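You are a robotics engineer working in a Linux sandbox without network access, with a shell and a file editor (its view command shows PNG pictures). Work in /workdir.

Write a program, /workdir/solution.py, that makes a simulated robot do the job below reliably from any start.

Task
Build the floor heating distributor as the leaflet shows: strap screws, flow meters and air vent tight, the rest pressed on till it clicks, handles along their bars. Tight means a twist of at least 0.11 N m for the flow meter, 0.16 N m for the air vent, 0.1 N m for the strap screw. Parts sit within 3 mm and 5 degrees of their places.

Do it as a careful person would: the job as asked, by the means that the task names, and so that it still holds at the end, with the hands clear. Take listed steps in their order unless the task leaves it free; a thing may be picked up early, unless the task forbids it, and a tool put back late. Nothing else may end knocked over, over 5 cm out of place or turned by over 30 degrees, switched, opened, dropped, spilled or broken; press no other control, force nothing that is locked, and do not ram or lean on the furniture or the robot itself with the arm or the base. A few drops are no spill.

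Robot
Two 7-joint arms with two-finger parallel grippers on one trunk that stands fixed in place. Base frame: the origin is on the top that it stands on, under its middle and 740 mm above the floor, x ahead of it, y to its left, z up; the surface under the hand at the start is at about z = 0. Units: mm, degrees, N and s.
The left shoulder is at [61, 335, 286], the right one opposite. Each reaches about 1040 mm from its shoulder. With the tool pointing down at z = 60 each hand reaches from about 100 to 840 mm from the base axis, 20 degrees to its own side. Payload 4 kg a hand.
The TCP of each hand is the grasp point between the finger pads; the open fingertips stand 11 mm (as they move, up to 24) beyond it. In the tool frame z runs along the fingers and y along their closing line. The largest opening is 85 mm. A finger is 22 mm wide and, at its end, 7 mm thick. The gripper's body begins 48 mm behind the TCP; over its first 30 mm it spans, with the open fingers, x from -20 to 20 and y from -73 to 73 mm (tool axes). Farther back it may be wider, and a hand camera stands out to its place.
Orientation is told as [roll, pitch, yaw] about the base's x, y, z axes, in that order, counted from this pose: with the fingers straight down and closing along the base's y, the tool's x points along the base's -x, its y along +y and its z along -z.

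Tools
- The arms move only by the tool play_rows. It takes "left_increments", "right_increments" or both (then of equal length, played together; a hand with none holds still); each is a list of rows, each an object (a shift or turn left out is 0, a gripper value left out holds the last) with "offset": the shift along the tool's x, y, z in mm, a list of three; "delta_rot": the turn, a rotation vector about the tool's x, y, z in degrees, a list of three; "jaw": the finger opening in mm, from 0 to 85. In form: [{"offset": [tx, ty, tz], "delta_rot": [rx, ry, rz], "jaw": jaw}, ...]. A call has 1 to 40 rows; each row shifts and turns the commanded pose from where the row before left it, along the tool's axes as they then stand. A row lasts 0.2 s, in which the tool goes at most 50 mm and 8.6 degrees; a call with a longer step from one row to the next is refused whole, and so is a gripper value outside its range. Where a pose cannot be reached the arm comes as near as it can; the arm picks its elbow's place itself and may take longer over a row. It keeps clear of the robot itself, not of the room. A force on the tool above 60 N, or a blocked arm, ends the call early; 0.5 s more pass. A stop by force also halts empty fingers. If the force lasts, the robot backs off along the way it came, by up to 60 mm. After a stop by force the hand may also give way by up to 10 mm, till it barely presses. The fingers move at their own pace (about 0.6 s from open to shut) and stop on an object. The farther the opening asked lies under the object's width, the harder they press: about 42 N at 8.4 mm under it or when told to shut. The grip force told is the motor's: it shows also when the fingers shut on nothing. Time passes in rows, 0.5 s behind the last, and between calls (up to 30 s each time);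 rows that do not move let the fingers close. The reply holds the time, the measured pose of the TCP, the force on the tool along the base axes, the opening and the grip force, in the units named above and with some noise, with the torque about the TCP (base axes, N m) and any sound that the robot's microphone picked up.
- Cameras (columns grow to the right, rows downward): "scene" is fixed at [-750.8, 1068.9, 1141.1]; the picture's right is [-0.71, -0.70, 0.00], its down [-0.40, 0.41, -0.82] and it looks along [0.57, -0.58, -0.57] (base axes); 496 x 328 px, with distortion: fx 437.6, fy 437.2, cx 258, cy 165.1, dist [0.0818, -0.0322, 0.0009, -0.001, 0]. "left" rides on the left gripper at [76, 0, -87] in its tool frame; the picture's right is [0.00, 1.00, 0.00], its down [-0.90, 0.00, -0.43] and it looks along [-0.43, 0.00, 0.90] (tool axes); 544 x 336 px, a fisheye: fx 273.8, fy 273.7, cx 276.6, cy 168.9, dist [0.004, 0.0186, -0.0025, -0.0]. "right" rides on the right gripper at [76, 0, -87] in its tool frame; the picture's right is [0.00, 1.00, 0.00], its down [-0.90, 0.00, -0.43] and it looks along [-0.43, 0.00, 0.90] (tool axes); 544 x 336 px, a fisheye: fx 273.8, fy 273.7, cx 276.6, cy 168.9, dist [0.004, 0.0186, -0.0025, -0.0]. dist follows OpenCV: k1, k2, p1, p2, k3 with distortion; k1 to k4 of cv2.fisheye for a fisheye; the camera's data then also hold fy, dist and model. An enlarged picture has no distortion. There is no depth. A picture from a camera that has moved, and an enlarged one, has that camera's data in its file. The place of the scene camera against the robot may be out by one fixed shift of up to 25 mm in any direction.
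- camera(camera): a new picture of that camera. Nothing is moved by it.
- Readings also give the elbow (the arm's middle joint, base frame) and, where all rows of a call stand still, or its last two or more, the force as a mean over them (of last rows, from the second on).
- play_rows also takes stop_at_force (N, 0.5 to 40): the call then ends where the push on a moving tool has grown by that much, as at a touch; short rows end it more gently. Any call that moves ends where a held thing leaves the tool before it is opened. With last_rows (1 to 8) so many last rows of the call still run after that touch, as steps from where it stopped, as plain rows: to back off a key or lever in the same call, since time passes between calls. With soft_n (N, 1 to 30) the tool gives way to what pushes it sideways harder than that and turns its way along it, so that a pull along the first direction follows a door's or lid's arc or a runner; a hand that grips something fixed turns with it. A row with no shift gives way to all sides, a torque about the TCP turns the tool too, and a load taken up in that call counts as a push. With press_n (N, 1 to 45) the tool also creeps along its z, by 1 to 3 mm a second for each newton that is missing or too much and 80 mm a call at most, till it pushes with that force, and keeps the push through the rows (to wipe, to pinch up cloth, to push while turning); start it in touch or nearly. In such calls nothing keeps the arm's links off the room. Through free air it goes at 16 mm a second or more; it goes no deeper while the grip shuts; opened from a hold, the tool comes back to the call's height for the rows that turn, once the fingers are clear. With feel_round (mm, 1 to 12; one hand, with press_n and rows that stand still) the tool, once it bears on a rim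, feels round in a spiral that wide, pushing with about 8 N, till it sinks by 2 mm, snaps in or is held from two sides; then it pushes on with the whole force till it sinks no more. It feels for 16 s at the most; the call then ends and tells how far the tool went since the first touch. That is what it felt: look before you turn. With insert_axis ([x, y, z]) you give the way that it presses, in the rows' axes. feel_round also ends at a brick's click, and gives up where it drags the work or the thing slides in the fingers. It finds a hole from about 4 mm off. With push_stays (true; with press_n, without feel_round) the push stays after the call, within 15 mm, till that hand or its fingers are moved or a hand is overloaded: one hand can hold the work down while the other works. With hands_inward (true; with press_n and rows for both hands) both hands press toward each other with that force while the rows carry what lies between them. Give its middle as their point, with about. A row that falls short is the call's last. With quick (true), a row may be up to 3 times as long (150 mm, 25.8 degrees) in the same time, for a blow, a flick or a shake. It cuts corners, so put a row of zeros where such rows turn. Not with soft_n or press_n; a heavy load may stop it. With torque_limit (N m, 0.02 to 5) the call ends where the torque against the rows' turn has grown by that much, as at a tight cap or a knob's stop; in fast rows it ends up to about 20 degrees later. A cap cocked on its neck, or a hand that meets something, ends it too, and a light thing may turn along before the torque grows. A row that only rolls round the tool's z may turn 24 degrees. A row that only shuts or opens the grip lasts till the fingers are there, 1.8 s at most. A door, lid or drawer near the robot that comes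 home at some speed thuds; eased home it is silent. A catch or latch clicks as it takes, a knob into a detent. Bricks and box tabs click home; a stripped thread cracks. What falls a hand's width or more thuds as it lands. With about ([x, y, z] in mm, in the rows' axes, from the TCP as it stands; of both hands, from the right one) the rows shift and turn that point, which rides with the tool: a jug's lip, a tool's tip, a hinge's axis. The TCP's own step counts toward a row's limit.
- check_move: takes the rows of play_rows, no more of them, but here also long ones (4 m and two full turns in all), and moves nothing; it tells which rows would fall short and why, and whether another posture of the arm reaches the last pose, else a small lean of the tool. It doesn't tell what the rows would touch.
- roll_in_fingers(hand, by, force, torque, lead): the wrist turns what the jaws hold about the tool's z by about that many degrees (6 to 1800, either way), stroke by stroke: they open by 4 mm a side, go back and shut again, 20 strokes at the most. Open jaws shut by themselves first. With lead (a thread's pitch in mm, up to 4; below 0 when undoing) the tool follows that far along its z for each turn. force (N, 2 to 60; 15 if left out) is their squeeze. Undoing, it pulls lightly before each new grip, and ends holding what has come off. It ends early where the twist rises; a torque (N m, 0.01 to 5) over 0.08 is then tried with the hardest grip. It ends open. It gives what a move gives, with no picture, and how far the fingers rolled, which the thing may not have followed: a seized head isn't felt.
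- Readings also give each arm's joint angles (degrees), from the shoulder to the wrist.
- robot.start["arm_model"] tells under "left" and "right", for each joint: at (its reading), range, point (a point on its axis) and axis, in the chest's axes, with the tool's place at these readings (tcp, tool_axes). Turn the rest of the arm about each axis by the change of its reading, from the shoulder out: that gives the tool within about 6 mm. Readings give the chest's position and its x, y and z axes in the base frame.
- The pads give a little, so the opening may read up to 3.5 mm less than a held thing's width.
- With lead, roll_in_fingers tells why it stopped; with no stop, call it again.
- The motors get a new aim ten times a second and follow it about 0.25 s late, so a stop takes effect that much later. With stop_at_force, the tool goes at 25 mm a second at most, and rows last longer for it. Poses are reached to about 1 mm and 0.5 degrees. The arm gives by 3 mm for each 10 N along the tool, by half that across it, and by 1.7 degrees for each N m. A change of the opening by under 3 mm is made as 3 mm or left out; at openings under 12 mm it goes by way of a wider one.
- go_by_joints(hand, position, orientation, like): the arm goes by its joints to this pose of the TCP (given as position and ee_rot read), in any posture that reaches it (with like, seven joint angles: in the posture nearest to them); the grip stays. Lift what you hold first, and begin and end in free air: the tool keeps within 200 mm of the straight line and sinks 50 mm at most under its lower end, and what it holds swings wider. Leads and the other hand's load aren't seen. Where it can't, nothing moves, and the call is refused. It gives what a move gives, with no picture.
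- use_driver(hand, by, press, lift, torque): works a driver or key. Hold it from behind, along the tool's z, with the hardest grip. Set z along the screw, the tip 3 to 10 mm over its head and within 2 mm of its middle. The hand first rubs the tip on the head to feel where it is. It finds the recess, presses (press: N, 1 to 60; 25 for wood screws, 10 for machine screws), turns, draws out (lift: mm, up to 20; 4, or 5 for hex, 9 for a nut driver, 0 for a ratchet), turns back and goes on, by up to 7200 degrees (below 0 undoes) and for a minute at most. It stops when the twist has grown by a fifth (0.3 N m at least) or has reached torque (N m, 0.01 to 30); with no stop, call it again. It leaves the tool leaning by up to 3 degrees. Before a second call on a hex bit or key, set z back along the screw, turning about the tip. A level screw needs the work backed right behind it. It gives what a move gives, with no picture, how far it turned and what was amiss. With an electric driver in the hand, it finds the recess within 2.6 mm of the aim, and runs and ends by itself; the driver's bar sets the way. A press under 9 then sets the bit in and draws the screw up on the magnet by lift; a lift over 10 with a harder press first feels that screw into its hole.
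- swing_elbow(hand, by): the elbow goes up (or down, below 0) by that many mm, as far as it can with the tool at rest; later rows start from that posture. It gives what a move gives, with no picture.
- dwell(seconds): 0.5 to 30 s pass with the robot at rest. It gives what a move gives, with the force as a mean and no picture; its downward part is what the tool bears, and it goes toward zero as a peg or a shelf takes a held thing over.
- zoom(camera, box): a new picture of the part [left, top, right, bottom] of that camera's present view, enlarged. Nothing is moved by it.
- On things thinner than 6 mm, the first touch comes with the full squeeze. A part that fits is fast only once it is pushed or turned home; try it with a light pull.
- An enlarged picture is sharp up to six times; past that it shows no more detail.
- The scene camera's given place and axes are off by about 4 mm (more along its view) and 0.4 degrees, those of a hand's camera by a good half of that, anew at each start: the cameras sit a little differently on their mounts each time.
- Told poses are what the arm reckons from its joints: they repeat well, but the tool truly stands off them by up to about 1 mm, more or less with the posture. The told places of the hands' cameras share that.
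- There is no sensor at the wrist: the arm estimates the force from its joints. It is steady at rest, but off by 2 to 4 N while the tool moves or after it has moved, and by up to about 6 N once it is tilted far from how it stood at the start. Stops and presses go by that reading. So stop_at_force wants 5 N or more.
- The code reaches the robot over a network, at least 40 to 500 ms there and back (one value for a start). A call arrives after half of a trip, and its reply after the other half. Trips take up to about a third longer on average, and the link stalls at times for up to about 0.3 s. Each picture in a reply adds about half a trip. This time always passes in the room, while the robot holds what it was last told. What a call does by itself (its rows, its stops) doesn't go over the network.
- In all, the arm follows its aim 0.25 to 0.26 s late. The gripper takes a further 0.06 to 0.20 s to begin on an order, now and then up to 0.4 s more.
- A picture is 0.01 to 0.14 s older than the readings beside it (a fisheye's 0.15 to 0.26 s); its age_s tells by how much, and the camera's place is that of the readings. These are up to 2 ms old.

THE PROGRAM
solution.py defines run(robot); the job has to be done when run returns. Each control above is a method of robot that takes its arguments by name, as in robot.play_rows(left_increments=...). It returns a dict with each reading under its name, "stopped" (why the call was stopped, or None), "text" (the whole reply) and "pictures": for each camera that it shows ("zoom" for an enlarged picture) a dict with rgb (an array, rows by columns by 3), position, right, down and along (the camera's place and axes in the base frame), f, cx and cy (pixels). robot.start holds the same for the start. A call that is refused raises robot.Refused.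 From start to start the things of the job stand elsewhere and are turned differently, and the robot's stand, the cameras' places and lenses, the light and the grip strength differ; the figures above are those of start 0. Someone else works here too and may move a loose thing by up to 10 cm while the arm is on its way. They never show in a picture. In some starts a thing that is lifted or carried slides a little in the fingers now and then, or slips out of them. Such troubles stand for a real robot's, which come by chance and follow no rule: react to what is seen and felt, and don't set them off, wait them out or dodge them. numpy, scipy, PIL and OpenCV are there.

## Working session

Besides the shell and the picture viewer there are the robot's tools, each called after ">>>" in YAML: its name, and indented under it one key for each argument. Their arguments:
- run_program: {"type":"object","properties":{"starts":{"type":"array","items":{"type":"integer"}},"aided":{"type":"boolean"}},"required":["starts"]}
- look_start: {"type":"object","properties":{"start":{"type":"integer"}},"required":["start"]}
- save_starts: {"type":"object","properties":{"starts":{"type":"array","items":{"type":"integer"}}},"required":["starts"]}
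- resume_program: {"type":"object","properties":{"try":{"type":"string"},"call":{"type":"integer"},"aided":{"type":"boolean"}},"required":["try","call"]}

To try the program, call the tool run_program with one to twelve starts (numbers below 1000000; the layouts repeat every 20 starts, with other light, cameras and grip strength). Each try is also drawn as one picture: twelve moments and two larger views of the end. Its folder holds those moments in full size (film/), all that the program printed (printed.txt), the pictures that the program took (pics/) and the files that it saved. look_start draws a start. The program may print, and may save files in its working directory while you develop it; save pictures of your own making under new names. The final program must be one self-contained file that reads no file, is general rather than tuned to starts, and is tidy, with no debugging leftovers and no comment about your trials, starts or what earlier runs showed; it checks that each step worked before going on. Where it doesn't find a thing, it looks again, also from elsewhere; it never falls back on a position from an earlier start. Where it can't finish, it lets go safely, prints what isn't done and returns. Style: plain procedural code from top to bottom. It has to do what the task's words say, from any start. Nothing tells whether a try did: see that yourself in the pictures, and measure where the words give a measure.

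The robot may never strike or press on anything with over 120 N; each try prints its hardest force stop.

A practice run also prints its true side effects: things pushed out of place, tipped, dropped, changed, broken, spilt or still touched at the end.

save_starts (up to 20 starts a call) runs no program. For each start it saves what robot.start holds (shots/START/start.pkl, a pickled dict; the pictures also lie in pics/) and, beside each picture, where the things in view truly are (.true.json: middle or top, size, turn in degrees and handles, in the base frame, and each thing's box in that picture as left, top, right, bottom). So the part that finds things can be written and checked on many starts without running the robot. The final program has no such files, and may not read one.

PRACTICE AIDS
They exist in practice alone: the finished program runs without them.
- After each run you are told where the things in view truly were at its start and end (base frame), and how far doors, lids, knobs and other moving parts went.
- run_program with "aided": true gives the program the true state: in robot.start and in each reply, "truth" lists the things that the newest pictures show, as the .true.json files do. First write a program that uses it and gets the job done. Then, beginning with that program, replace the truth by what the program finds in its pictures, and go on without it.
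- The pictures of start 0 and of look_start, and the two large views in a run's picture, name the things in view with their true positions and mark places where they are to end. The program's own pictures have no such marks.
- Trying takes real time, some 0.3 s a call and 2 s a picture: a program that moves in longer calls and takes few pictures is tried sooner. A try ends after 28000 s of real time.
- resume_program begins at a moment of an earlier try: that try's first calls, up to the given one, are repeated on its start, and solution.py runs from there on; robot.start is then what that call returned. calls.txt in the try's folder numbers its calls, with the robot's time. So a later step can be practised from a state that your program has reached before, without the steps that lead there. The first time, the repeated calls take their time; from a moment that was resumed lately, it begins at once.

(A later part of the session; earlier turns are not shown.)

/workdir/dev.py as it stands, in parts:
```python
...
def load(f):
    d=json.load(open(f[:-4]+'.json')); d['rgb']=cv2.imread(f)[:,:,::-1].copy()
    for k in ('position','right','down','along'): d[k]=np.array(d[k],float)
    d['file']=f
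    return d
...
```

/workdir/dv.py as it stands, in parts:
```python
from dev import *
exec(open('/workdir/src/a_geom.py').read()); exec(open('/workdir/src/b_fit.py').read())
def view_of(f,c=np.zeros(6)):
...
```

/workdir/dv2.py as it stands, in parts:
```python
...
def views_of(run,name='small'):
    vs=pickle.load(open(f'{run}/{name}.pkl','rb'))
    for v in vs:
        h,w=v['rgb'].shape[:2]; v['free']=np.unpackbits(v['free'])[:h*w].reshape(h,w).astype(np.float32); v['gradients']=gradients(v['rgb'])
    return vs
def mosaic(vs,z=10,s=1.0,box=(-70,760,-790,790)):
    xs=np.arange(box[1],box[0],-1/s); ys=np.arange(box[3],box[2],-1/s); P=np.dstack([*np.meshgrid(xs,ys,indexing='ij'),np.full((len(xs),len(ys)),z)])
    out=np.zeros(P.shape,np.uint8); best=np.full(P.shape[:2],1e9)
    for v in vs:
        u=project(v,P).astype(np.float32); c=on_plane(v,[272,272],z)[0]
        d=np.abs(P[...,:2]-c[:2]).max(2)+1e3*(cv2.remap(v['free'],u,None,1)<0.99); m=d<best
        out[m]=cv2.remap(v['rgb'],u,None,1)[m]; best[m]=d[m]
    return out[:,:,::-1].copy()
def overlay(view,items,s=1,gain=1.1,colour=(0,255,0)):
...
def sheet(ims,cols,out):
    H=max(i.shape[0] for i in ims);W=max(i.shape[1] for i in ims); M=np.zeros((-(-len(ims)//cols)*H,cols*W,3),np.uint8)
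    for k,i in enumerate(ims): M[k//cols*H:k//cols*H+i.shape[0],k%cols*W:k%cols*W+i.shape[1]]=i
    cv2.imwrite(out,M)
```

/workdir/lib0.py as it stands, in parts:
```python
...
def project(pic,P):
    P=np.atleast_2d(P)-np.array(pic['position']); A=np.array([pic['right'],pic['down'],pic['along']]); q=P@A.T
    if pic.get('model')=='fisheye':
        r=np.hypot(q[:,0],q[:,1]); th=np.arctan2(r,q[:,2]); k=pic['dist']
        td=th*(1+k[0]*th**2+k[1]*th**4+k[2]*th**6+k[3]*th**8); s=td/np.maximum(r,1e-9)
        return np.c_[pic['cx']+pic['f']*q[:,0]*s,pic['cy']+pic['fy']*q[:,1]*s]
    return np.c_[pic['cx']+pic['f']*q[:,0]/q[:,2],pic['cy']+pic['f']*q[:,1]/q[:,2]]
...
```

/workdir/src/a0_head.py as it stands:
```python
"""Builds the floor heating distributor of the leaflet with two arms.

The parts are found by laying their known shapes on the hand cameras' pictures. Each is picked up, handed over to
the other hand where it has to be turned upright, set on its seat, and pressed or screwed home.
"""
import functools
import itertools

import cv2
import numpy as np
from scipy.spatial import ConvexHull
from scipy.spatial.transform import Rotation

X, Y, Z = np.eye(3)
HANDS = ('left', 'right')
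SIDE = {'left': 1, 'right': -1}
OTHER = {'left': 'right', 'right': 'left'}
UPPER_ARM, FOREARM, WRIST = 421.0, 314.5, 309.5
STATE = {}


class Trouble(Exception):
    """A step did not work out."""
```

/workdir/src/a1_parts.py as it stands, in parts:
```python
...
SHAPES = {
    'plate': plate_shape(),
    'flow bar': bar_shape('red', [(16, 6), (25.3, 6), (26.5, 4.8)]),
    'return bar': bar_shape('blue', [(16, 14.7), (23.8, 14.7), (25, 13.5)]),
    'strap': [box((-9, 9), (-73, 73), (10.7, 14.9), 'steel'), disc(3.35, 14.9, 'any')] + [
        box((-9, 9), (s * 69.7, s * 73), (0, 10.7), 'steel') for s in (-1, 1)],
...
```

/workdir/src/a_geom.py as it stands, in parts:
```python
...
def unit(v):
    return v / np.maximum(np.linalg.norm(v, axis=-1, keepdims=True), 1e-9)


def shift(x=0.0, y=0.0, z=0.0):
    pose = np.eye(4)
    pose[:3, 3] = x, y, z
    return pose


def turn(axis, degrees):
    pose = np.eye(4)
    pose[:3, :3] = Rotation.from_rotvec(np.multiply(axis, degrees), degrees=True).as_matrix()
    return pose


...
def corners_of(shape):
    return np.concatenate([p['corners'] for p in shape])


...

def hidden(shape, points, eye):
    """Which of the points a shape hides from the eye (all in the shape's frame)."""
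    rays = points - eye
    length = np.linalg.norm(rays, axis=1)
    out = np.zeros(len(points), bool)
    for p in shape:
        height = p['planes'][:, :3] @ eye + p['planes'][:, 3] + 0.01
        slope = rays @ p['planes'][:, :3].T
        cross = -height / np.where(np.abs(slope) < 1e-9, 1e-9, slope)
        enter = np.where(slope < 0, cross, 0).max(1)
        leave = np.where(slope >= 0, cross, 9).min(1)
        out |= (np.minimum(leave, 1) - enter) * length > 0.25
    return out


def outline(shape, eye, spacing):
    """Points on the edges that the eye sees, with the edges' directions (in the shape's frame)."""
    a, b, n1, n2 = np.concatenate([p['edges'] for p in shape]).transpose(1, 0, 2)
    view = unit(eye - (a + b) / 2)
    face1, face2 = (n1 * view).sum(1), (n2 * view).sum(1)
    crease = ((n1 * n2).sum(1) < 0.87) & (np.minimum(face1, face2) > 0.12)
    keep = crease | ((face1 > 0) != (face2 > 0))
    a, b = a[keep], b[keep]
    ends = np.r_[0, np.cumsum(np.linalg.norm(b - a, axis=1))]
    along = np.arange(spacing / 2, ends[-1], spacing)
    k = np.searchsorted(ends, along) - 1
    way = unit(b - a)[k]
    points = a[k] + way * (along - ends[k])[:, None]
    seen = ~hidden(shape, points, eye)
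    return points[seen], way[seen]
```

>>> run_program:
  starts: [207,211,232,253,274,295,316,337,358,379]

```text
start 207: the program ran to its end; ended at 188 s after 128 calls; force stops 0; side effects: none; picture: runs/033_start207/film.png
truly, at the start (base frame, mm): flow bar middle [346.0, 95.0, 42.0], turned 0.0 degrees; return bar middle [459.0, -413.0, 36.0], turned -170.0 degrees; bracket strap middle [455.0, -59.0, 8.0], turned 177.0 degrees; bracket strap middle [429.0, -269.0, 8.0], turned -33.0 degrees; flow meter middle [404.0, 414.0, 10.0], turned 96.0 degrees; flow meter middle [135.0, -91.0, 10.0], turned -62.0 degrees; flow meter middle [298.0, 273.0, 10.0], turned 74.0 degrees; lock ring middle [210.0, 23.0, 8.0], turned -127.0 degrees; lock ring middle [126.0, -20.0, 8.0], turned -31.0 degrees; lock ring middle [548.0, 124.0, 8.0], turned 14.0 degrees; valve actuator middle [152.0, -233.0, 20.0], turned 62.0 degrees; valve actuator middle [216.0, -541.0, 20.0], turned -123.0 degrees; valve actuator middle [325.0, -531.0, 20.0], turned 102.0 degrees; red valve handle middle [277.0, 196.0, 11.0], turned 34.0 degrees; blue valve handle middle [479.0, -552.0, 11.0], turned -160.0 degrees; strap screw middle [153.0, 43.0, 4.0], turned 106.0 degrees
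truly, at the end (base frame, mm): flow bar middle [346.0, 95.0, 42.0], turned 0.0 degrees; return bar middle [459.0, -413.0, 36.0], turned -170.0 degrees; bracket strap middle [455.0, -59.0, 8.0], turned 177.0 degrees; bracket strap middle [429.0, -269.0, 8.0], turned -33.0 degrees; flow meter middle [404.0, 414.0, 10.0], turned 96.0 degrees; flow meter middle [135.0, -91.0, 10.0], turned -62.0 degrees; flow meter middle [298.0, 273.0, 10.0], turned 74.0 degrees; lock ring middle [210.0, 23.0, 8.0], turned -127.0 degrees; lock ring middle [126.0, -20.0, 8.0], turned -31.0 degrees; lock ring middle [548.0, 124.0, 8.0], turned 14.0 degrees; valve actuator middle [152.0, -233.0, 20.0], turned 62.0 degrees; valve actuator middle [216.0, -541.0, 20.0], turned -123.0 degrees; valve actuator middle [325.0, -531.0, 20.0], turned 102.0 degrees; red valve handle middle [277.0, 196.0, 11.0], turned 34.0 degrees; blue valve handle middle [479.0, -552.0, 11.0], turned -160.0 degrees; strap screw middle [153.0, 43.0, 4.0], turned 106.0 degrees
cpu 4.915950788 wall 173.18400287628174

start 211: the program ran to its end; ended at 167 s after 128 calls; force stops 0; side effects: none; picture: runs/033_start211/film.png
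truly, at the start (base frame, mm): flow bar middle [346.0, 95.0, 42.0], turned 0.0 degrees; return bar middle [346.0, -375.0, 42.0], turned 0.0 degrees; bracket strap middle [488.0, -55.0, 8.0], turned -4.0 degrees; bracket strap middle [486.0, -253.0, 8.0], turned -7.0 degrees; flow meter middle [292.0, 207.0, 10.0], turned -19.0 degrees; flow meter middle [320.0, 320.0, 10.0], turned -113.0 degrees; flow meter middle [540.0, 319.0, 10.0], turned -150.0 degrees; lock ring middle [375.0, 227.0, 8.0], turned -121.0 degrees; lock ring middle [357.0, 153.0, 8.0], turned -161.0 degrees; lock ring middle [602.0, 116.0, 8.0], turned -42.0 degrees; valve actuator middle [267.0, -472.0, 20.0], turned -32.0 degrees; valve actuator middle [349.0, -445.0, 20.0], turned 165.0 degrees; valve actuator middle [525.0, -457.0, 20.0], turned 144.0 degrees; red valve handle middle [182.0, 351.0, 11.0], turned -36.0 degrees; blue valve handle middle [108.0, -454.0, 11.0], turned -88.0 degrees; strap screw middle [146.0, -40.0, 4.0], turned -159.0 degrees
truly, at the end (base frame, mm): flow bar middle [346.0, 95.0, 42.0], turned 0.0 degrees; return bar middle [346.0, -375.0, 42.0], turned 0.0 degrees; bracket strap middle [488.0, -55.0, 8.0], turned -4.0 degrees; bracket strap middle [486.0, -253.0, 8.0], turned -7.0 degrees; flow meter middle [292.0, 207.0, 10.0], turned -19.0 degrees; flow meter middle [320.0, 320.0, 10.0], turned -113.0 degrees; flow meter middle [540.0, 319.0, 10.0], turned -150.0 degrees; lock ring middle [375.0, 227.0, 8.0], turned -121.0 degrees; lock ring middle [357.0, 153.0, 8.0], turned -161.0 degrees; lock ring middle [602.0, 116.0, 8.0], turned -42.0 degrees; valve actuator middle [267.0, -472.0, 20.0], turned -32.0 degrees; valve actuator middle [349.0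, -445.0, 20.0], turned 165.0 degrees; valve actuator middle [525.0, -457.0, 20.0], turned 144.0 degrees; red valve handle middle [182.0, 351.0, 11.0], turned -36.0 degrees; blue valve handle middle [108.0, -454.0, 11.0], turned -88.0 degrees; strap screw middle [146.0, -40.0, 4.0], turned -159.0 degrees
cpu 4.947130747 wall 164.64651799201965

start 232: the program ran to its end; ended at 165 s after 128 calls; force stops 0; side effects: none; picture: runs/033_start232/film.png
truly, at the start (base frame, mm): flow bar middle [346.0, 95.0, 42.0], turned 0.0 degrees; return bar middle [346.0, -375.0, 42.0], turned 0.0 degrees; bracket strap middle [456.0, -40.0, 8.0], turned -154.0 degrees; bracket strap middle [461.0, -257.0, 8.0], turned 19.0 degrees; flow meter middle [164.0, -124.0, 10.0], turned 144.0 degrees; flow meter middle [586.0, 186.0, 10.0], turned 17.0 degrees; flow meter middle [255.0, 327.0, 10.0], turned -93.0 degrees; lock ring middle [127.0, -46.0, 8.0], turned -170.0 degrees; lock ring middle [341.0, 268.0, 8.0], turned 22.0 degrees; lock ring middle [517.0, 238.0, 8.0], turned -115.0 degrees; valve actuator middle [21.0, -444.0, 20.0], turned -177.0 degrees; valve actuator middle [263.0, -451.0, 20.0], turned -19.0 degrees; valve actuator middle [158.0, -552.0, 20.0], turned -22.0 degrees; red valve handle middle [71.0, 145.0, 11.0], turned -84.0 degrees; blue valve handle middle [121.0, -449.0, 11.0], turned 131.0 degrees; strap screw middle [598.0, 139.0, 4.0], turned -16.0 degrees
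truly, at the end (base frame, mm): flow bar middle [346.0, 95.0, 42.0], turned 0.0 degrees; return bar middle [346.0, -375.0, 42.0], turned 0.0 degrees; bracket strap middle [456.0, -40.0, 8.0], turned -154.0 degrees; bracket strap middle [461.0, -257.0, 8.0], turned 19.0 degrees; flow meter middle [164.0, -124.0, 10.0], turned 144.0 degrees; flow meter middle [586.0, 186.0, 10.0], turned 17.0 degrees; flow meter middle [255.0, 327.0, 10.0], turned -93.0 degrees; lock ring middle [127.0, -46.0, 8.0], turned -170.0 degrees; lock ring middle [341.0, 268.0, 8.0], turned 22.0 degrees; lock ring middle [517.0, 238.0, 8.0], turned -115.0 degrees; valve actuator middle [21.0, -444.0, 20.0], turned -177.0 degrees; valve actuator middle [263.0, -451.0, 20.0], turned -19.0 degrees; valve actuator middle [158.0, -552.0, 20.0], turned -22.0 degrees; blue valve handle middle [121.0, -449.0, 11.0], turned 131.0 degrees; strap screw middle [598.0, 139.0, 4.0], turned -16.0 degrees; strap screw middle [254.0, 218.0, 4.0], turned 98.0 degrees
cpu 4.979456807 wall 160.67560720443726

start 253: the program ran to its end; ended at 185 s after 128 calls; force stops 0; side effects: none; picture: runs/033_start253/film.png
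truly, at the start (base frame, mm): flow bar middle [346.0, 195.0, 42.0], turned 0.0 degrees; return bar middle [380.0, -329.0, 36.0], turned 173.0 degrees; bracket strap middle [190.0, 89.0, 8.0], turned 151.0 degrees; bracket strap middle [474.0, -143.0, 8.0], turned 9.0 degrees; flow meter middle [477.0, 259.0, 10.0], turned 115.0 degrees; flow meter middle [209.0, 381.0, 10.0], turned -156.0 degrees; flow meter middle [484.0, 122.0, 10.0], turned 116.0 degrees; lock ring middle [103.0, 440.0, 8.0], turned -43.0 degrees; lock ring middle [447.0, 12.0, 8.0], turned -45.0 degrees; lock ring middle [294.0, 462.0, 8.0], turned 139.0 degrees; valve actuator middle [161.0, -115.0, 20.0], turned -45.0 degrees; valve actuator middle [481.0, -415.0, 20.0], turned 157.0 degrees; valve actuator middle [159.0, -218.0, 20.0], turned -154.0 degrees; red valve handle middle [157.0, 292.0, 11.0], turned 60.0 degrees; blue valve handle middle [225.0, -420.0, 11.0], turned -98.0 degrees; strap screw middle [554.0, 300.0, 4.0], turned 175.0 degrees
truly, at the end (base frame, mm): flow bar middle [346.0, 195.0, 42.0], turned 0.0 degrees; return bar middle [380.0, -329.0, 36.0], turned 173.0 degrees; bracket strap middle [190.0, 89.0, 8.0], turned 151.0 degrees; bracket strap middle [474.0, -143.0, 8.0], turned 9.0 degrees; flow meter middle [477.0, 259.0, 10.0], turned 115.0 degrees; flow meter middle [209.0, 381.0, 10.0], turned -156.0 degrees; flow meter middle [484.0, 122.0, 10.0], turned 116.0 degrees; lock ring middle [103.0, 440.0, 8.0], turned -43.0 degrees; lock ring middle [447.0, 12.0, 8.0], turned -45.0 degrees; lock ring middle [294.0, 462.0, 8.0], turned 139.0 degrees; valve actuator middle [161.0, -115.0, 20.0], turned -45.0 degrees; valve actuator middle [481.0, -415.0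, 20.0], turned 157.0 degrees; valve actuator middle [159.0, -218.0, 20.0], turned -154.0 degrees; red valve handle middle [157.0, 292.0, 11.0], turned 60.0 degrees; blue valve handle middle [225.0, -420.0, 11.0], turned -98.0 degrees; strap screw middle [554.0, 300.0, 4.0], turned 175.0 degrees
cpu 5.04882423 wall 178.62153553962708

start 274: the program ran to its end; ended at 175 s after 128 calls; force stops 0; side effects: none; picture: runs/033_start274/film.png
truly, at the start (base frame, mm): flow bar middle [346.0, 95.0, 42.0], turned 0.0 degrees; return bar middle [346.0, -375.0, 42.0], turned 0.0 degrees; bracket strap middle [480.0, -48.0, 8.0], turned 165.0 degrees; bracket strap middle [461.0, -246.0, 8.0], turned -15.0 degrees; flow meter middle [54.0, 140.0, 10.0], turned 111.0 degrees; flow meter middle [533.0, 196.0, 10.0], turned 50.0 degrees; flow meter middle [321.0, 386.0, 10.0], turned -88.0 degrees; lock ring middle [447.0, 398.0, 8.0], turned 28.0 degrees; lock ring middle [199.0, 206.0, 8.0], turned 99.0 degrees; lock ring middle [437.0, 162.0, 8.0], turned -146.0 degrees; valve actuator middle [389.0, -448.0, 20.0], turned -1.0 degrees; valve actuator middle [90.0, -512.0, 20.0], turned -125.0 degrees; valve actuator middle [201.0, -279.0, 20.0], turned 63.0 degrees; red valve handle middle [317.0, 241.0, 11.0], turned 97.0 degrees; blue valve handle middle [221.0, -496.0, 11.0], turned -153.0 degrees; strap screw middle [142.0, 289.0, 4.0], turned 4.0 degrees
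truly, at the end (base frame, mm): flow bar middle [346.0, 95.0, 42.0], turned 0.0 degrees; return bar middle [346.0, -375.0, 42.0], turned 0.0 degrees; bracket strap middle [480.0, -48.0, 8.0], turned 165.0 degrees; bracket strap middle [461.0, -246.0, 8.0], turned -15.0 degrees; flow meter middle [54.0, 140.0, 10.0], turned 111.0 degrees; flow meter middle [533.0, 196.0, 10.0], turned 50.0 degrees; flow meter middle [321.0, 386.0, 10.0], turned -88.0 degrees; lock ring middle [447.0, 398.0, 8.0], turned 28.0 degrees; lock ring middle [199.0, 206.0, 8.0], turned 99.0 degrees; lock ring middle [437.0, 162.0, 8.0], turned -146.0 degrees; valve actuator middle [389.0, -448.0, 20.0], turned -1.0 degrees; valve actuator middle [90.0, -512.0, 20.0], turned -125.0 degrees; valve actuator middle [201.0, -279.0, 20.0], turned 63.0 degrees; red valve handle middle [317.0, 241.0, 11.0], turned 97.0 degrees; blue valve handle middle [221.0, -496.0, 11.0], turned -153.0 degrees; strap screw middle [142.0, 289.0, 4.0], turned 4.0 degrees
cpu 4.857298291 wall 171.10957074165344

start 295: the program ran to its end; ended at 220 s after 128 calls; force stops 0; side effects: none; picture: runs/033_start295/film.png
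truly, at the start (base frame, mm): flow bar middle [346.0, 395.0, 42.0], turned 0.0 degrees; return bar middle [346.0, -75.0, 42.0], turned 0.0 degrees; bracket strap middle [548.0, 460.0, 8.0], turned -84.0 degrees; bracket strap middle [368.0, -29.0, 8.0], turned 93.0 degrees; flow meter middle [504.0, 562.0, 10.0], turned 65.0 degrees; flow meter middle [535.0, 404.0, 10.0], turned -6.0 degrees; flow meter middle [350.0, 515.0, 10.0], turned 127.0 degrees; lock ring middle [540.0, 620.0, 8.0], turned 175.0 degrees; lock ring middle [196.0, 225.0, 8.0], turned 130.0 degrees; lock ring middle [454.0, 670.0, 8.0], turned -112.0 degrees; valve actuator middle [391.0, -210.0, 20.0], turned -40.0 degrees; valve actuator middle [99.0, -148.0, 20.0], turned -39.0 degrees; valve actuator middle [131.0, 131.0, 20.0], turned -130.0 degrees; red valve handle middle [274.0, 672.0, 11.0], turned 1.0 degrees; blue valve handle middle [258.0, -198.0, 11.0], turned 56.0 degrees; strap screw middle [281.0, 503.0, 4.0], turned -148.0 degrees
truly, at the end (base frame, mm): flow bar middle [346.0, 395.0, 42.0], turned 0.0 degrees; return bar middle [346.0, -75.0, 42.0], turned 0.0 degrees; bracket strap middle [548.0, 460.0, 8.0], turned -84.0 degrees; bracket strap middle [368.0, -29.0, 8.0], turned 93.0 degrees; flow meter middle [504.0, 562.0, 10.0], turned 65.0 degrees; flow meter middle [535.0, 404.0, 10.0], turned -6.0 degrees; flow meter middle [350.0, 515.0, 10.0], turned 127.0 degrees; lock ring middle [540.0, 620.0, 8.0], turned 175.0 degrees; lock ring middle [196.0, 225.0, 8.0], turned 130.0 degrees; lock ring middle [454.0, 670.0, 8.0], turned -112.0 degrees; valve actuator middle [391.0, -210.0, 20.0], turned -40.0 degrees; valve actuator middle [99.0, -148.0, 20.0],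 turned -39.0 degrees; valve actuator middle [131.0, 131.0, 20.0], turned -130.0 degrees; red valve handle middle [274.0, 672.0, 11.0], turned 1.0 degrees; blue valve handle middle [258.0, -198.0, 11.0], turned 56.0 degrees; strap screw middle [281.0, 503.0, 4.0], turned -148.0 degrees
cpu 4.972625448 wall 199.83701467514038

start 316: the program ran to its end; ended at 160 s after 128 calls; force stops 0; side effects: none; picture: runs/033_start316/film.png
truly, at the start (base frame, mm): flow bar middle [346.0, 295.0, 42.0], turned 0.0 degrees; return bar middle [346.0, -175.0, 42.0], turned 0.0 degrees; bracket strap middle [481.0, 184.0, 8.0], turned -8.0 degrees; bracket strap middle [455.0, -19.0, 8.0], turned 3.0 degrees; flow meter middle [203.0, 421.0, 10.0], turned -13.0 degrees; flow meter middle [344.0, 485.0, 10.0], turned 94.0 degrees; flow meter middle [155.0, 271.0, 10.0], turned -72.0 degrees; lock ring middle [360.0, 640.0, 8.0], turned 81.0 degrees; lock ring middle [427.0, 243.0, 8.0], turned 168.0 degrees; lock ring middle [358.0, 259.0, 8.0], turned 157.0 degrees; valve actuator middle [278.0, -420.0, 20.0], turned -11.0 degrees; valve actuator middle [516.0, -258.0, 20.0], turned -124.0 degrees; valve actuator middle [287.0, -258.0, 20.0], turned -81.0 degrees; red valve handle middle [51.0, 232.0, 11.0], turned -143.0 degrees; blue valve handle middle [414.0, -251.0, 11.0], turned -56.0 degrees; strap screw middle [374.0, 422.0, 4.0], turned 137.0 degrees
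truly, at the end (base frame, mm): flow bar middle [346.0, 295.0, 42.0], turned 0.0 degrees; return bar middle [346.0, -175.0, 42.0], turned 0.0 degrees; bracket strap middle [481.0, 184.0, 8.0], turned -8.0 degrees; bracket strap middle [455.0, -19.0, 8.0], turned 3.0 degrees; flow meter middle [203.0, 421.0, 10.0], turned -13.0 degrees; flow meter middle [344.0, 485.0, 10.0], turned 94.0 degrees; flow meter middle [155.0, 271.0, 10.0], turned -72.0 degrees; lock ring middle [360.0, 640.0, 8.0], turned 81.0 degrees; lock ring middle [427.0, 243.0, 8.0], turned 168.0 degrees; valve actuator middle [278.0, -420.0, 20.0], turned -11.0 degrees; valve actuator middle [516.0, -258.0, 20.0], turned -124.0 degrees; valve actuator middle [287.0, -258.0, 20.0], turned -81.0 degrees; red valve handle middle [51.0, 232.0, 11.0], turned -143.0 degrees; blue valve handle middle [414.0, -251.0, 11.0], turned -56.0 degrees; strap screw middle [374.0, 422.0, 4.0], turned 137.0 degrees; air vent middle [161.0, 112.0, 16.0], turned 99.0 degrees
cpu 5.024282826 wall 159.11927580833435

start 337: the program ran to its end; ended at 190 s after 128 calls; force stops 0; side effects: none; picture: runs/033_start337/film.png
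truly, at the start (base frame, mm): flow bar middle [346.0, 295.0, 42.0], turned 0.0 degrees; return bar middle [346.0, -175.0, 42.0], turned 0.0 degrees; bracket strap middle [641.0, 401.0, 8.0], turned 144.0 degrees; bracket strap middle [457.0, 45.0, 8.0], turned 154.0 degrees; flow meter middle [137.0, 146.0, 10.0], turned 132.0 degrees; flow meter middle [254.0, 372.0, 10.0], turned 11.0 degrees; flow meter middle [254.0, 610.0, 10.0], turned 114.0 degrees; lock ring middle [527.0, 455.0, 8.0], turned -56.0 degrees; lock ring middle [414.0, 539.0, 8.0], turned 99.0 degrees; lock ring middle [231.0, 513.0, 8.0], turned 97.0 degrees; valve actuator middle [438.0, -325.0, 20.0], turned -134.0 degrees; valve actuator middle [316.0, -305.0, 20.0], turned 21.0 degrees; valve actuator middle [119.0, -141.0, 20.0], turned -176.0 degrees; red valve handle middle [292.0, 472.0, 11.0], turned -55.0 degrees; blue valve handle middle [178.0, -247.0, 11.0], turned 132.0 degrees; strap screw middle [482.0, 208.0, 4.0], turned 99.0 degrees
truly, at the end (base frame, mm): flow bar middle [346.0, 295.0, 42.0], turned 0.0 degrees; return bar middle [346.0, -175.0, 42.0], turned 0.0 degrees; bracket strap middle [641.0, 401.0, 8.0], turned 144.0 degrees; bracket strap middle [457.0, 45.0, 8.0], turned 154.0 degrees; flow meter middle [137.0, 146.0, 10.0], turned 132.0 degrees; flow meter middle [254.0, 372.0, 10.0], turned 11.0 degrees; flow meter middle [254.0, 610.0, 10.0], turned 114.0 degrees; lock ring middle [527.0, 455.0, 8.0], turned -56.0 degrees; lock ring middle [414.0, 539.0, 8.0], turned 99.0 degrees; lock ring middle [231.0, 513.0, 8.0], turned 97.0 degrees; valve actuator middle [438.0, -325.0, 20.0], turned -134.0 degrees; valve actuator middle [316.0, -305.0, 20.0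], turned 21.0 degrees; valve actuator middle [119.0, -141.0, 20.0], turned -176.0 degrees; red valve handle middle [292.0, 472.0, 11.0], turned -55.0 degrees; blue valve handle middle [178.0, -247.0, 11.0], turned 132.0 degrees; strap screw middle [482.0, 208.0, 4.0], turned 99.0 degrees
cpu 5.053279298 wall 174.717383146286

start 358: the program ran to its end; ended at 171 s after 128 calls; force stops 0; side effects: none; picture: runs/033_start358/film.png
truly, at the start (base frame, mm): flow bar middle [346.0, 195.0, 42.0], turned 0.0 degrees; return bar middle [346.0, -275.0, 42.0], turned 0.0 degrees; bracket strap middle [468.0, -109.0, 8.0], turned 156.0 degrees; bracket strap middle [187.0, -133.0, 8.0], turned 6.0 degrees; flow meter middle [145.0, 70.0, 10.0], turned -82.0 degrees; flow meter middle [596.0, 252.0, 10.0], turned 160.0 degrees; flow meter middle [244.0, 245.0, 10.0], turned -38.0 degrees; lock ring middle [385.0, 294.0, 8.0], turned 164.0 degrees; lock ring middle [435.0, 466.0, 8.0], turned 21.0 degrees; lock ring middle [224.0, 348.0, 8.0], turned -85.0 degrees; valve actuator middle [292.0, -523.0, 20.0], turned 25.0 degrees; valve actuator middle [219.0, -454.0, 20.0], turned -78.0 degrees; valve actuator middle [492.0, -363.0, 20.0], turned 159.0 degrees; red valve handle middle [178.0, 482.0, 11.0], turned 19.0 degrees; blue valve handle middle [375.0, -432.0, 11.0], turned -97.0 degrees; strap screw middle [134.0, 408.0, 4.0], turned -84.0 degrees
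truly, at the end (base frame, mm): flow bar middle [346.0, 195.0, 42.0], turned 0.0 degrees; return bar middle [346.0, -275.0, 42.0], turned 0.0 degrees; bracket strap middle [468.0, -109.0, 8.0], turned 156.0 degrees; bracket strap middle [187.0, -133.0, 8.0], turned 6.0 degrees; flow meter middle [145.0, 70.0, 10.0], turned -82.0 degrees; flow meter middle [596.0, 252.0, 10.0], turned 160.0 degrees; flow meter middle [244.0, 245.0, 10.0], turned -38.0 degrees; lock ring middle [385.0, 294.0, 8.0], turned 164.0 degrees; lock ring middle [435.0, 466.0, 8.0], turned 21.0 degrees; lock ring middle [224.0, 348.0, 8.0], turned -85.0 degrees; valve actuator middle [292.0, -523.0, 20.0], turned 25.0 degrees; valve actuator middle [219.0, -454.0, 20.0], turned -78.0 degrees; valve actuator middle [492.0, -363.0, 20.0], turned 159.0 degrees; red valve handle middle [178.0, 482.0, 11.0], turned 19.0 degrees; blue valve handle middle [375.0, -432.0, 11.0], turned -97.0 degrees; strap screw middle [134.0, 408.0, 4.0], turned -84.0 degrees
cpu 4.879590088 wall 166.046692609787

start 379: the program ran to its end; ended at 217 s after 128 calls; force stops 0; side effects: none; picture: runs/033_start379/film.png
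truly, at the start (base frame, mm): flow bar middle [346.0, 245.0, 42.0], turned 0.0 degrees; return bar middle [346.0, -225.0, 42.0], turned 0.0 degrees; bracket strap middle [477.0, 123.0, 8.0], turned -2.0 degrees; bracket strap middle [441.0, 57.0, 8.0], turned 0.0 degrees; flow meter middle [384.0, 432.0, 10.0], turned -121.0 degrees; flow meter middle [122.0, 16.0, 10.0], turned 174.0 degrees; flow meter middle [361.0, 524.0, 10.0], turned 34.0 degrees; lock ring middle [208.0, 519.0, 8.0], turned -25.0 degrees; lock ring middle [125.0, 99.0, 8.0], turned -51.0 degrees; lock ring middle [502.0, 301.0, 8.0], turned -41.0 degrees; valve actuator middle [87.0, -445.0, 20.0], turned 55.0 degrees; valve actuator middle [150.0, -65.0, 20.0], turned -104.0 degrees; valve actuator middle [307.0, -316.0, 20.0], turned -42.0 degrees; red valve handle middle [361.0, 321.0, 11.0], turned -130.0 degrees; blue valve handle middle [52.0, -220.0, 11.0], turned -161.0 degrees; strap screw middle [438.0, 171.0, 4.0], turned 114.0 degrees
truly, at the end (base frame, mm): flow bar middle [346.0, 245.0, 42.0], turned 0.0 degrees; return bar middle [346.0, -225.0, 42.0], turned 0.0 degrees; bracket strap middle [477.0, 123.0, 8.0], turned -2.0 degrees; bracket strap middle [441.0, 57.0, 8.0], turned 0.0 degrees; flow meter middle [384.0, 432.0, 10.0], turned -121.0 degrees; flow meter middle [122.0, 16.0, 10.0], turned 174.0 degrees; flow meter middle [361.0, 524.0, 10.0], turned 34.0 degrees; lock ring middle [208.0, 519.0, 8.0], turned -25.0 degrees; lock ring middle [125.0, 99.0, 8.0], turned -51.0 degrees; lock ring middle [502.0, 301.0, 8.0], turned -41.0 degrees; valve actuator middle [87.0, -445.0, 20.0], turned 55.0 degrees; valve actuator middle [150.0, -65.0, 20.0], turned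 -104.0 degrees; valve actuator middle [307.0, -316.0, 20.0], turned -42.0 degrees; red valve handle middle [361.0, 321.0, 11.0], turned -130.0 degrees; blue valve handle middle [52.0, -220.0, 11.0], turned -161.0 degrees; strap screw middle [438.0, 171.0, 4.0], turned 114.0 degrees
cpu 4.981114286 wall 193.9306435585022
```

```bash
cd /workdir; cat >> dv2.py <<'EOF'
RUNS={int(d.split('start')[1])%20:d for d in sorted(glob.glob('runs/03[123]_start*')) if os.path.exists(d+'/small.pkl')}
EOF
python - <<'EOF'
exec(open('/workdir/dv2.py').read())
ims=[]
for k in (2,4,8,9,12,15):
    im=mosaic(views_of(RUNS[k]),s=0.6); cv2.putText(im,str(k),(5,20),0,0.7,(0,255,255),2); ims.append(im)
sheet(ims,2,'tmp/m.png')
EOF
```

```text
(no output)
```

View /workdir/tmp/m.png

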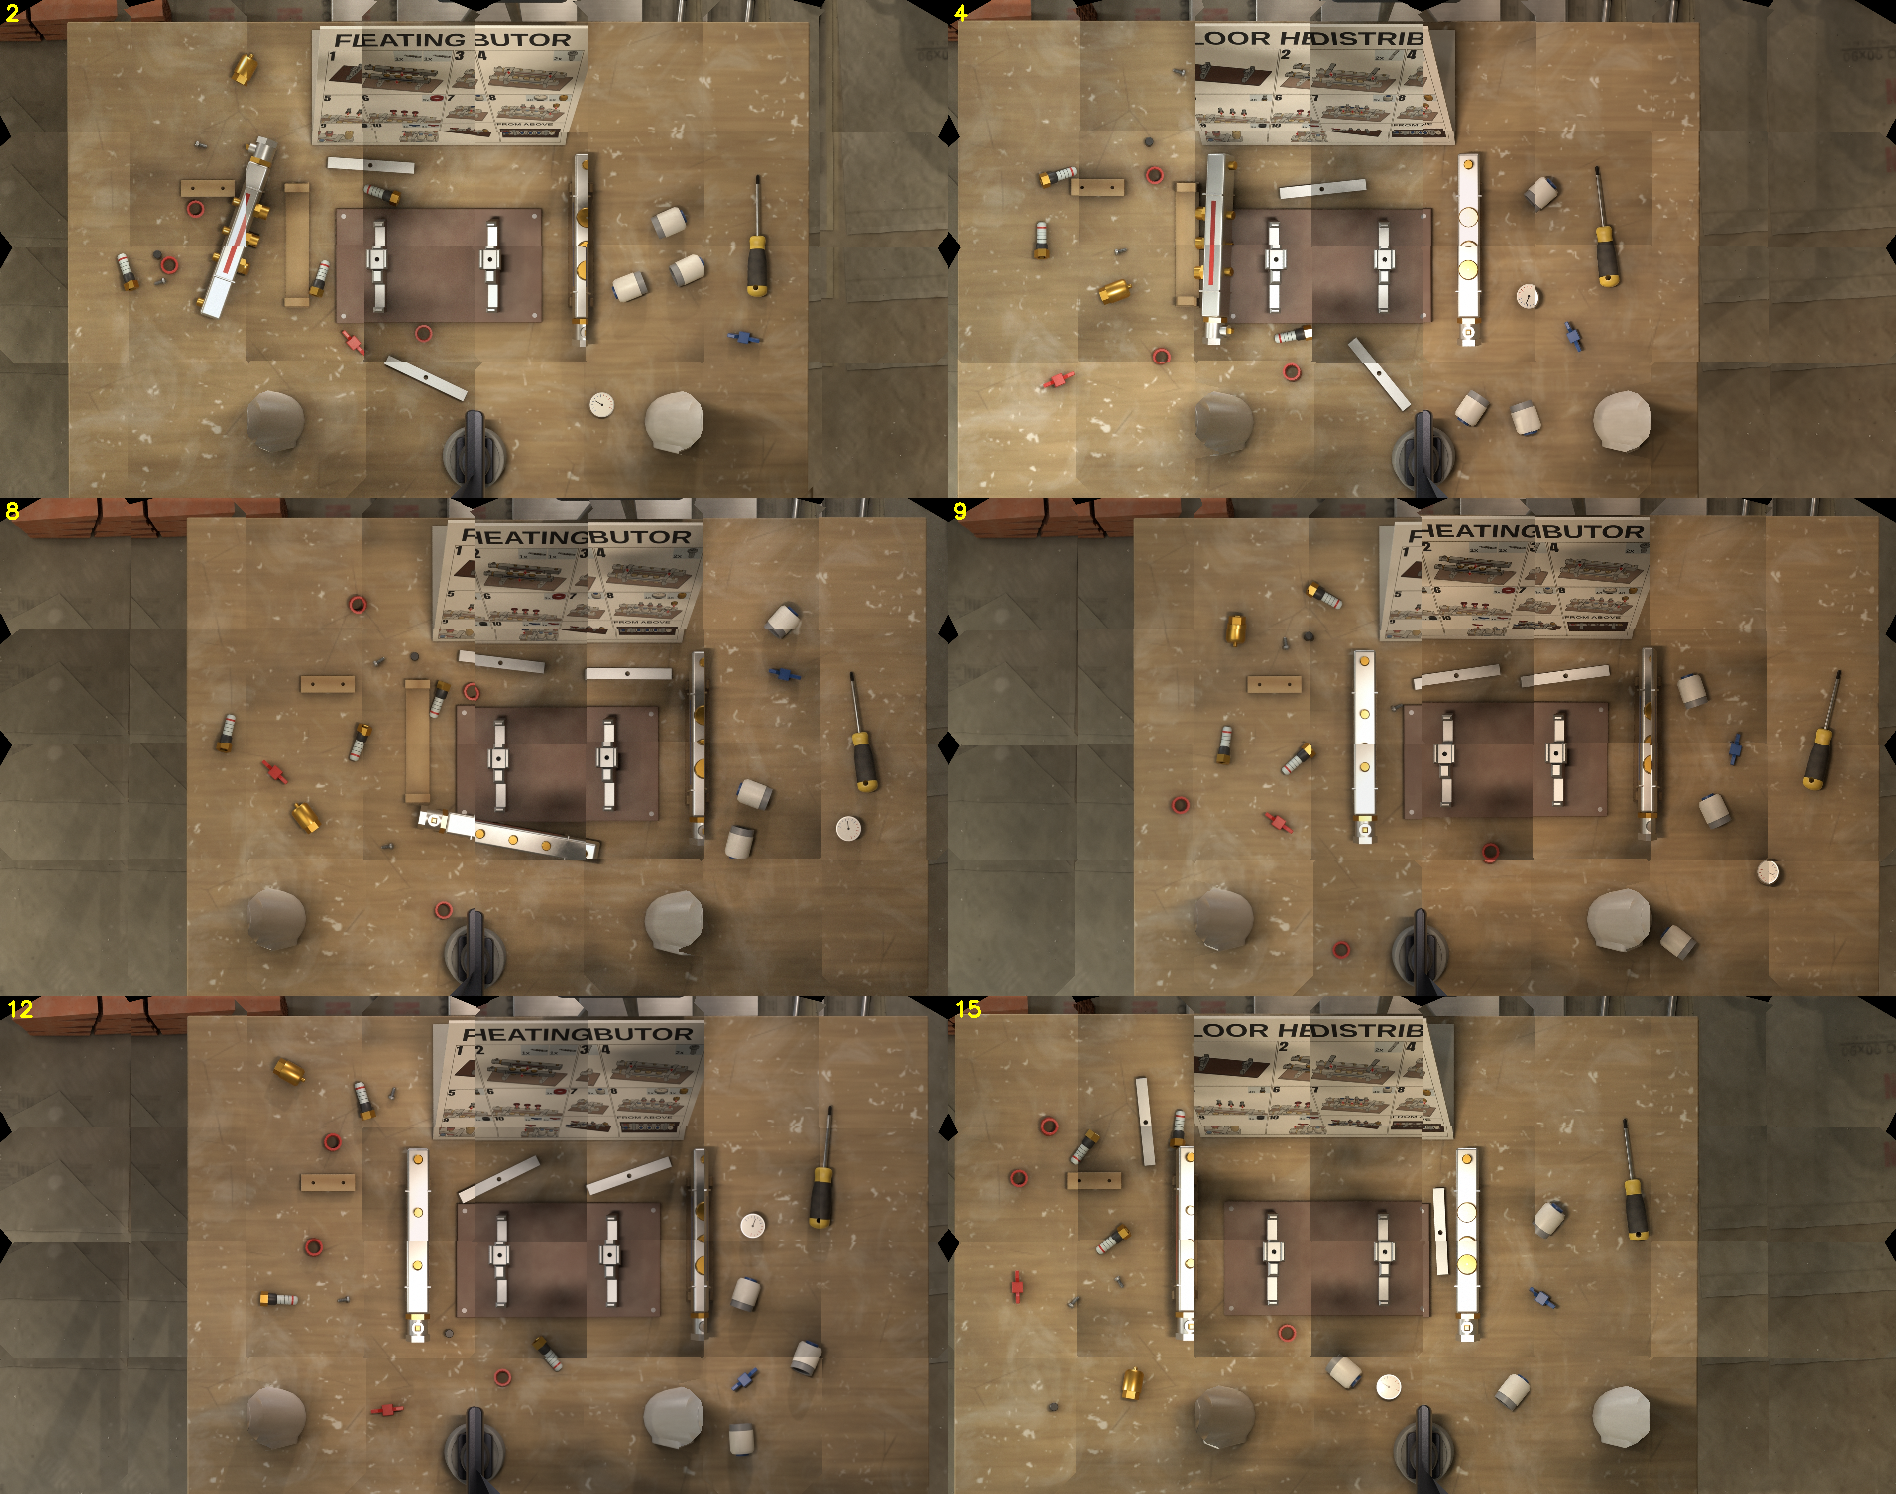

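```bash
cd /workdir; python - <<'EOF'
s=open('/workdir/src/a_geom.py').read()
a=s.index('def hidden('); b=s.index('def outline(')
s=s[:a]+'''def cast(shape, starts, rays):
    """How far along each ray the shape begins, and with which piece; infinity and -1 for a ray that misses."""
    nearest, which = np.full(len(rays), np.inf), np.full(len(rays), -1)
    for k, p in enumerate(shape):
        slope = rays @ p['planes'][:, :3].T
        cross = -(starts @ p['planes'][:, :3].T + p['planes'][:, 3] + 0.01) / np.where(slope == 0, 1e-9, slope)
        enter, leave = np.where(slope < 0, cross, 0).max(1), np.where(slope >= 0, cross, np.inf).min(1)
        hit = (enter < leave) & (enter < nearest)
        nearest[hit], which[hit] = enter[hit], k
    return nearest, which


def hidden(shape, points, eye):
    """Which of the points a shape hides from the eye (all in the shape's frame)."""
    return cast(shape, eye, unit(points - eye))[0] < np.linalg.norm(points - eye, axis=1) - 0.25


'''+s[b:]
open('/workdir/src/a_geom.py','w').write(s)
EOF
cat >> dv2.py <<'EOF'
NAMES={'bracket strap':'strap','valve actuator':'actuator','red valve handle':'red handle','blue valve handle':'blue handle','strap screw':'screw'}
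def truth_of(k):
    out=[]
    for f in glob.glob(f'shots/{k}/pics/*.true.json'):
        for t in json.load(open(f))['things']:
            kind=NAMES.get(t['name'],t['name'])
            if kind not in SHAPES or any(o[0]==kind and np.linalg.norm(np.subtract(o[2]['centre'],t['centre']))<3 for o in out): continue
            c=corners_of(SHAPES[kind]); mid=(c.min(0)+c.max(0))/2
            if 'bar' in kind: mid=np.array([-9.3,0,-3]); R=turn(Z,t['yaw'])@turn(X,t['tilt'])
            else: R=turn(Z,t['yaw'])@turn(Y,t['tilt'])
            out.append((kind,shift(*t['centre'])@R@shift(*-mid),t))
    return out
EOF
python - <<'EOF'
exec(open('/workdir/dv2.py').read())
vs=views_of(RUNS[3]); ims=[]
for kind,pose,t in truth_of(3):
    v=min(vs,key=lambda v:np.linalg.norm(project(v,np.array(t['centre']))-272)); u=project(v,np.array(t['centre'])).astype(int)
    im=np.pad(overlay(v,[(SHAPES[kind],pose)]),((100,100),(100,100),(0,0)))[u[1]+20:u[1]+180,u[0]+20:u[0]+180]; ims.append(cv2.resize(im,None,fx=1.4,fy=1.4))
sheet(ims,6,'tmp/m.png')
EOF
```

```text
(no output)
```

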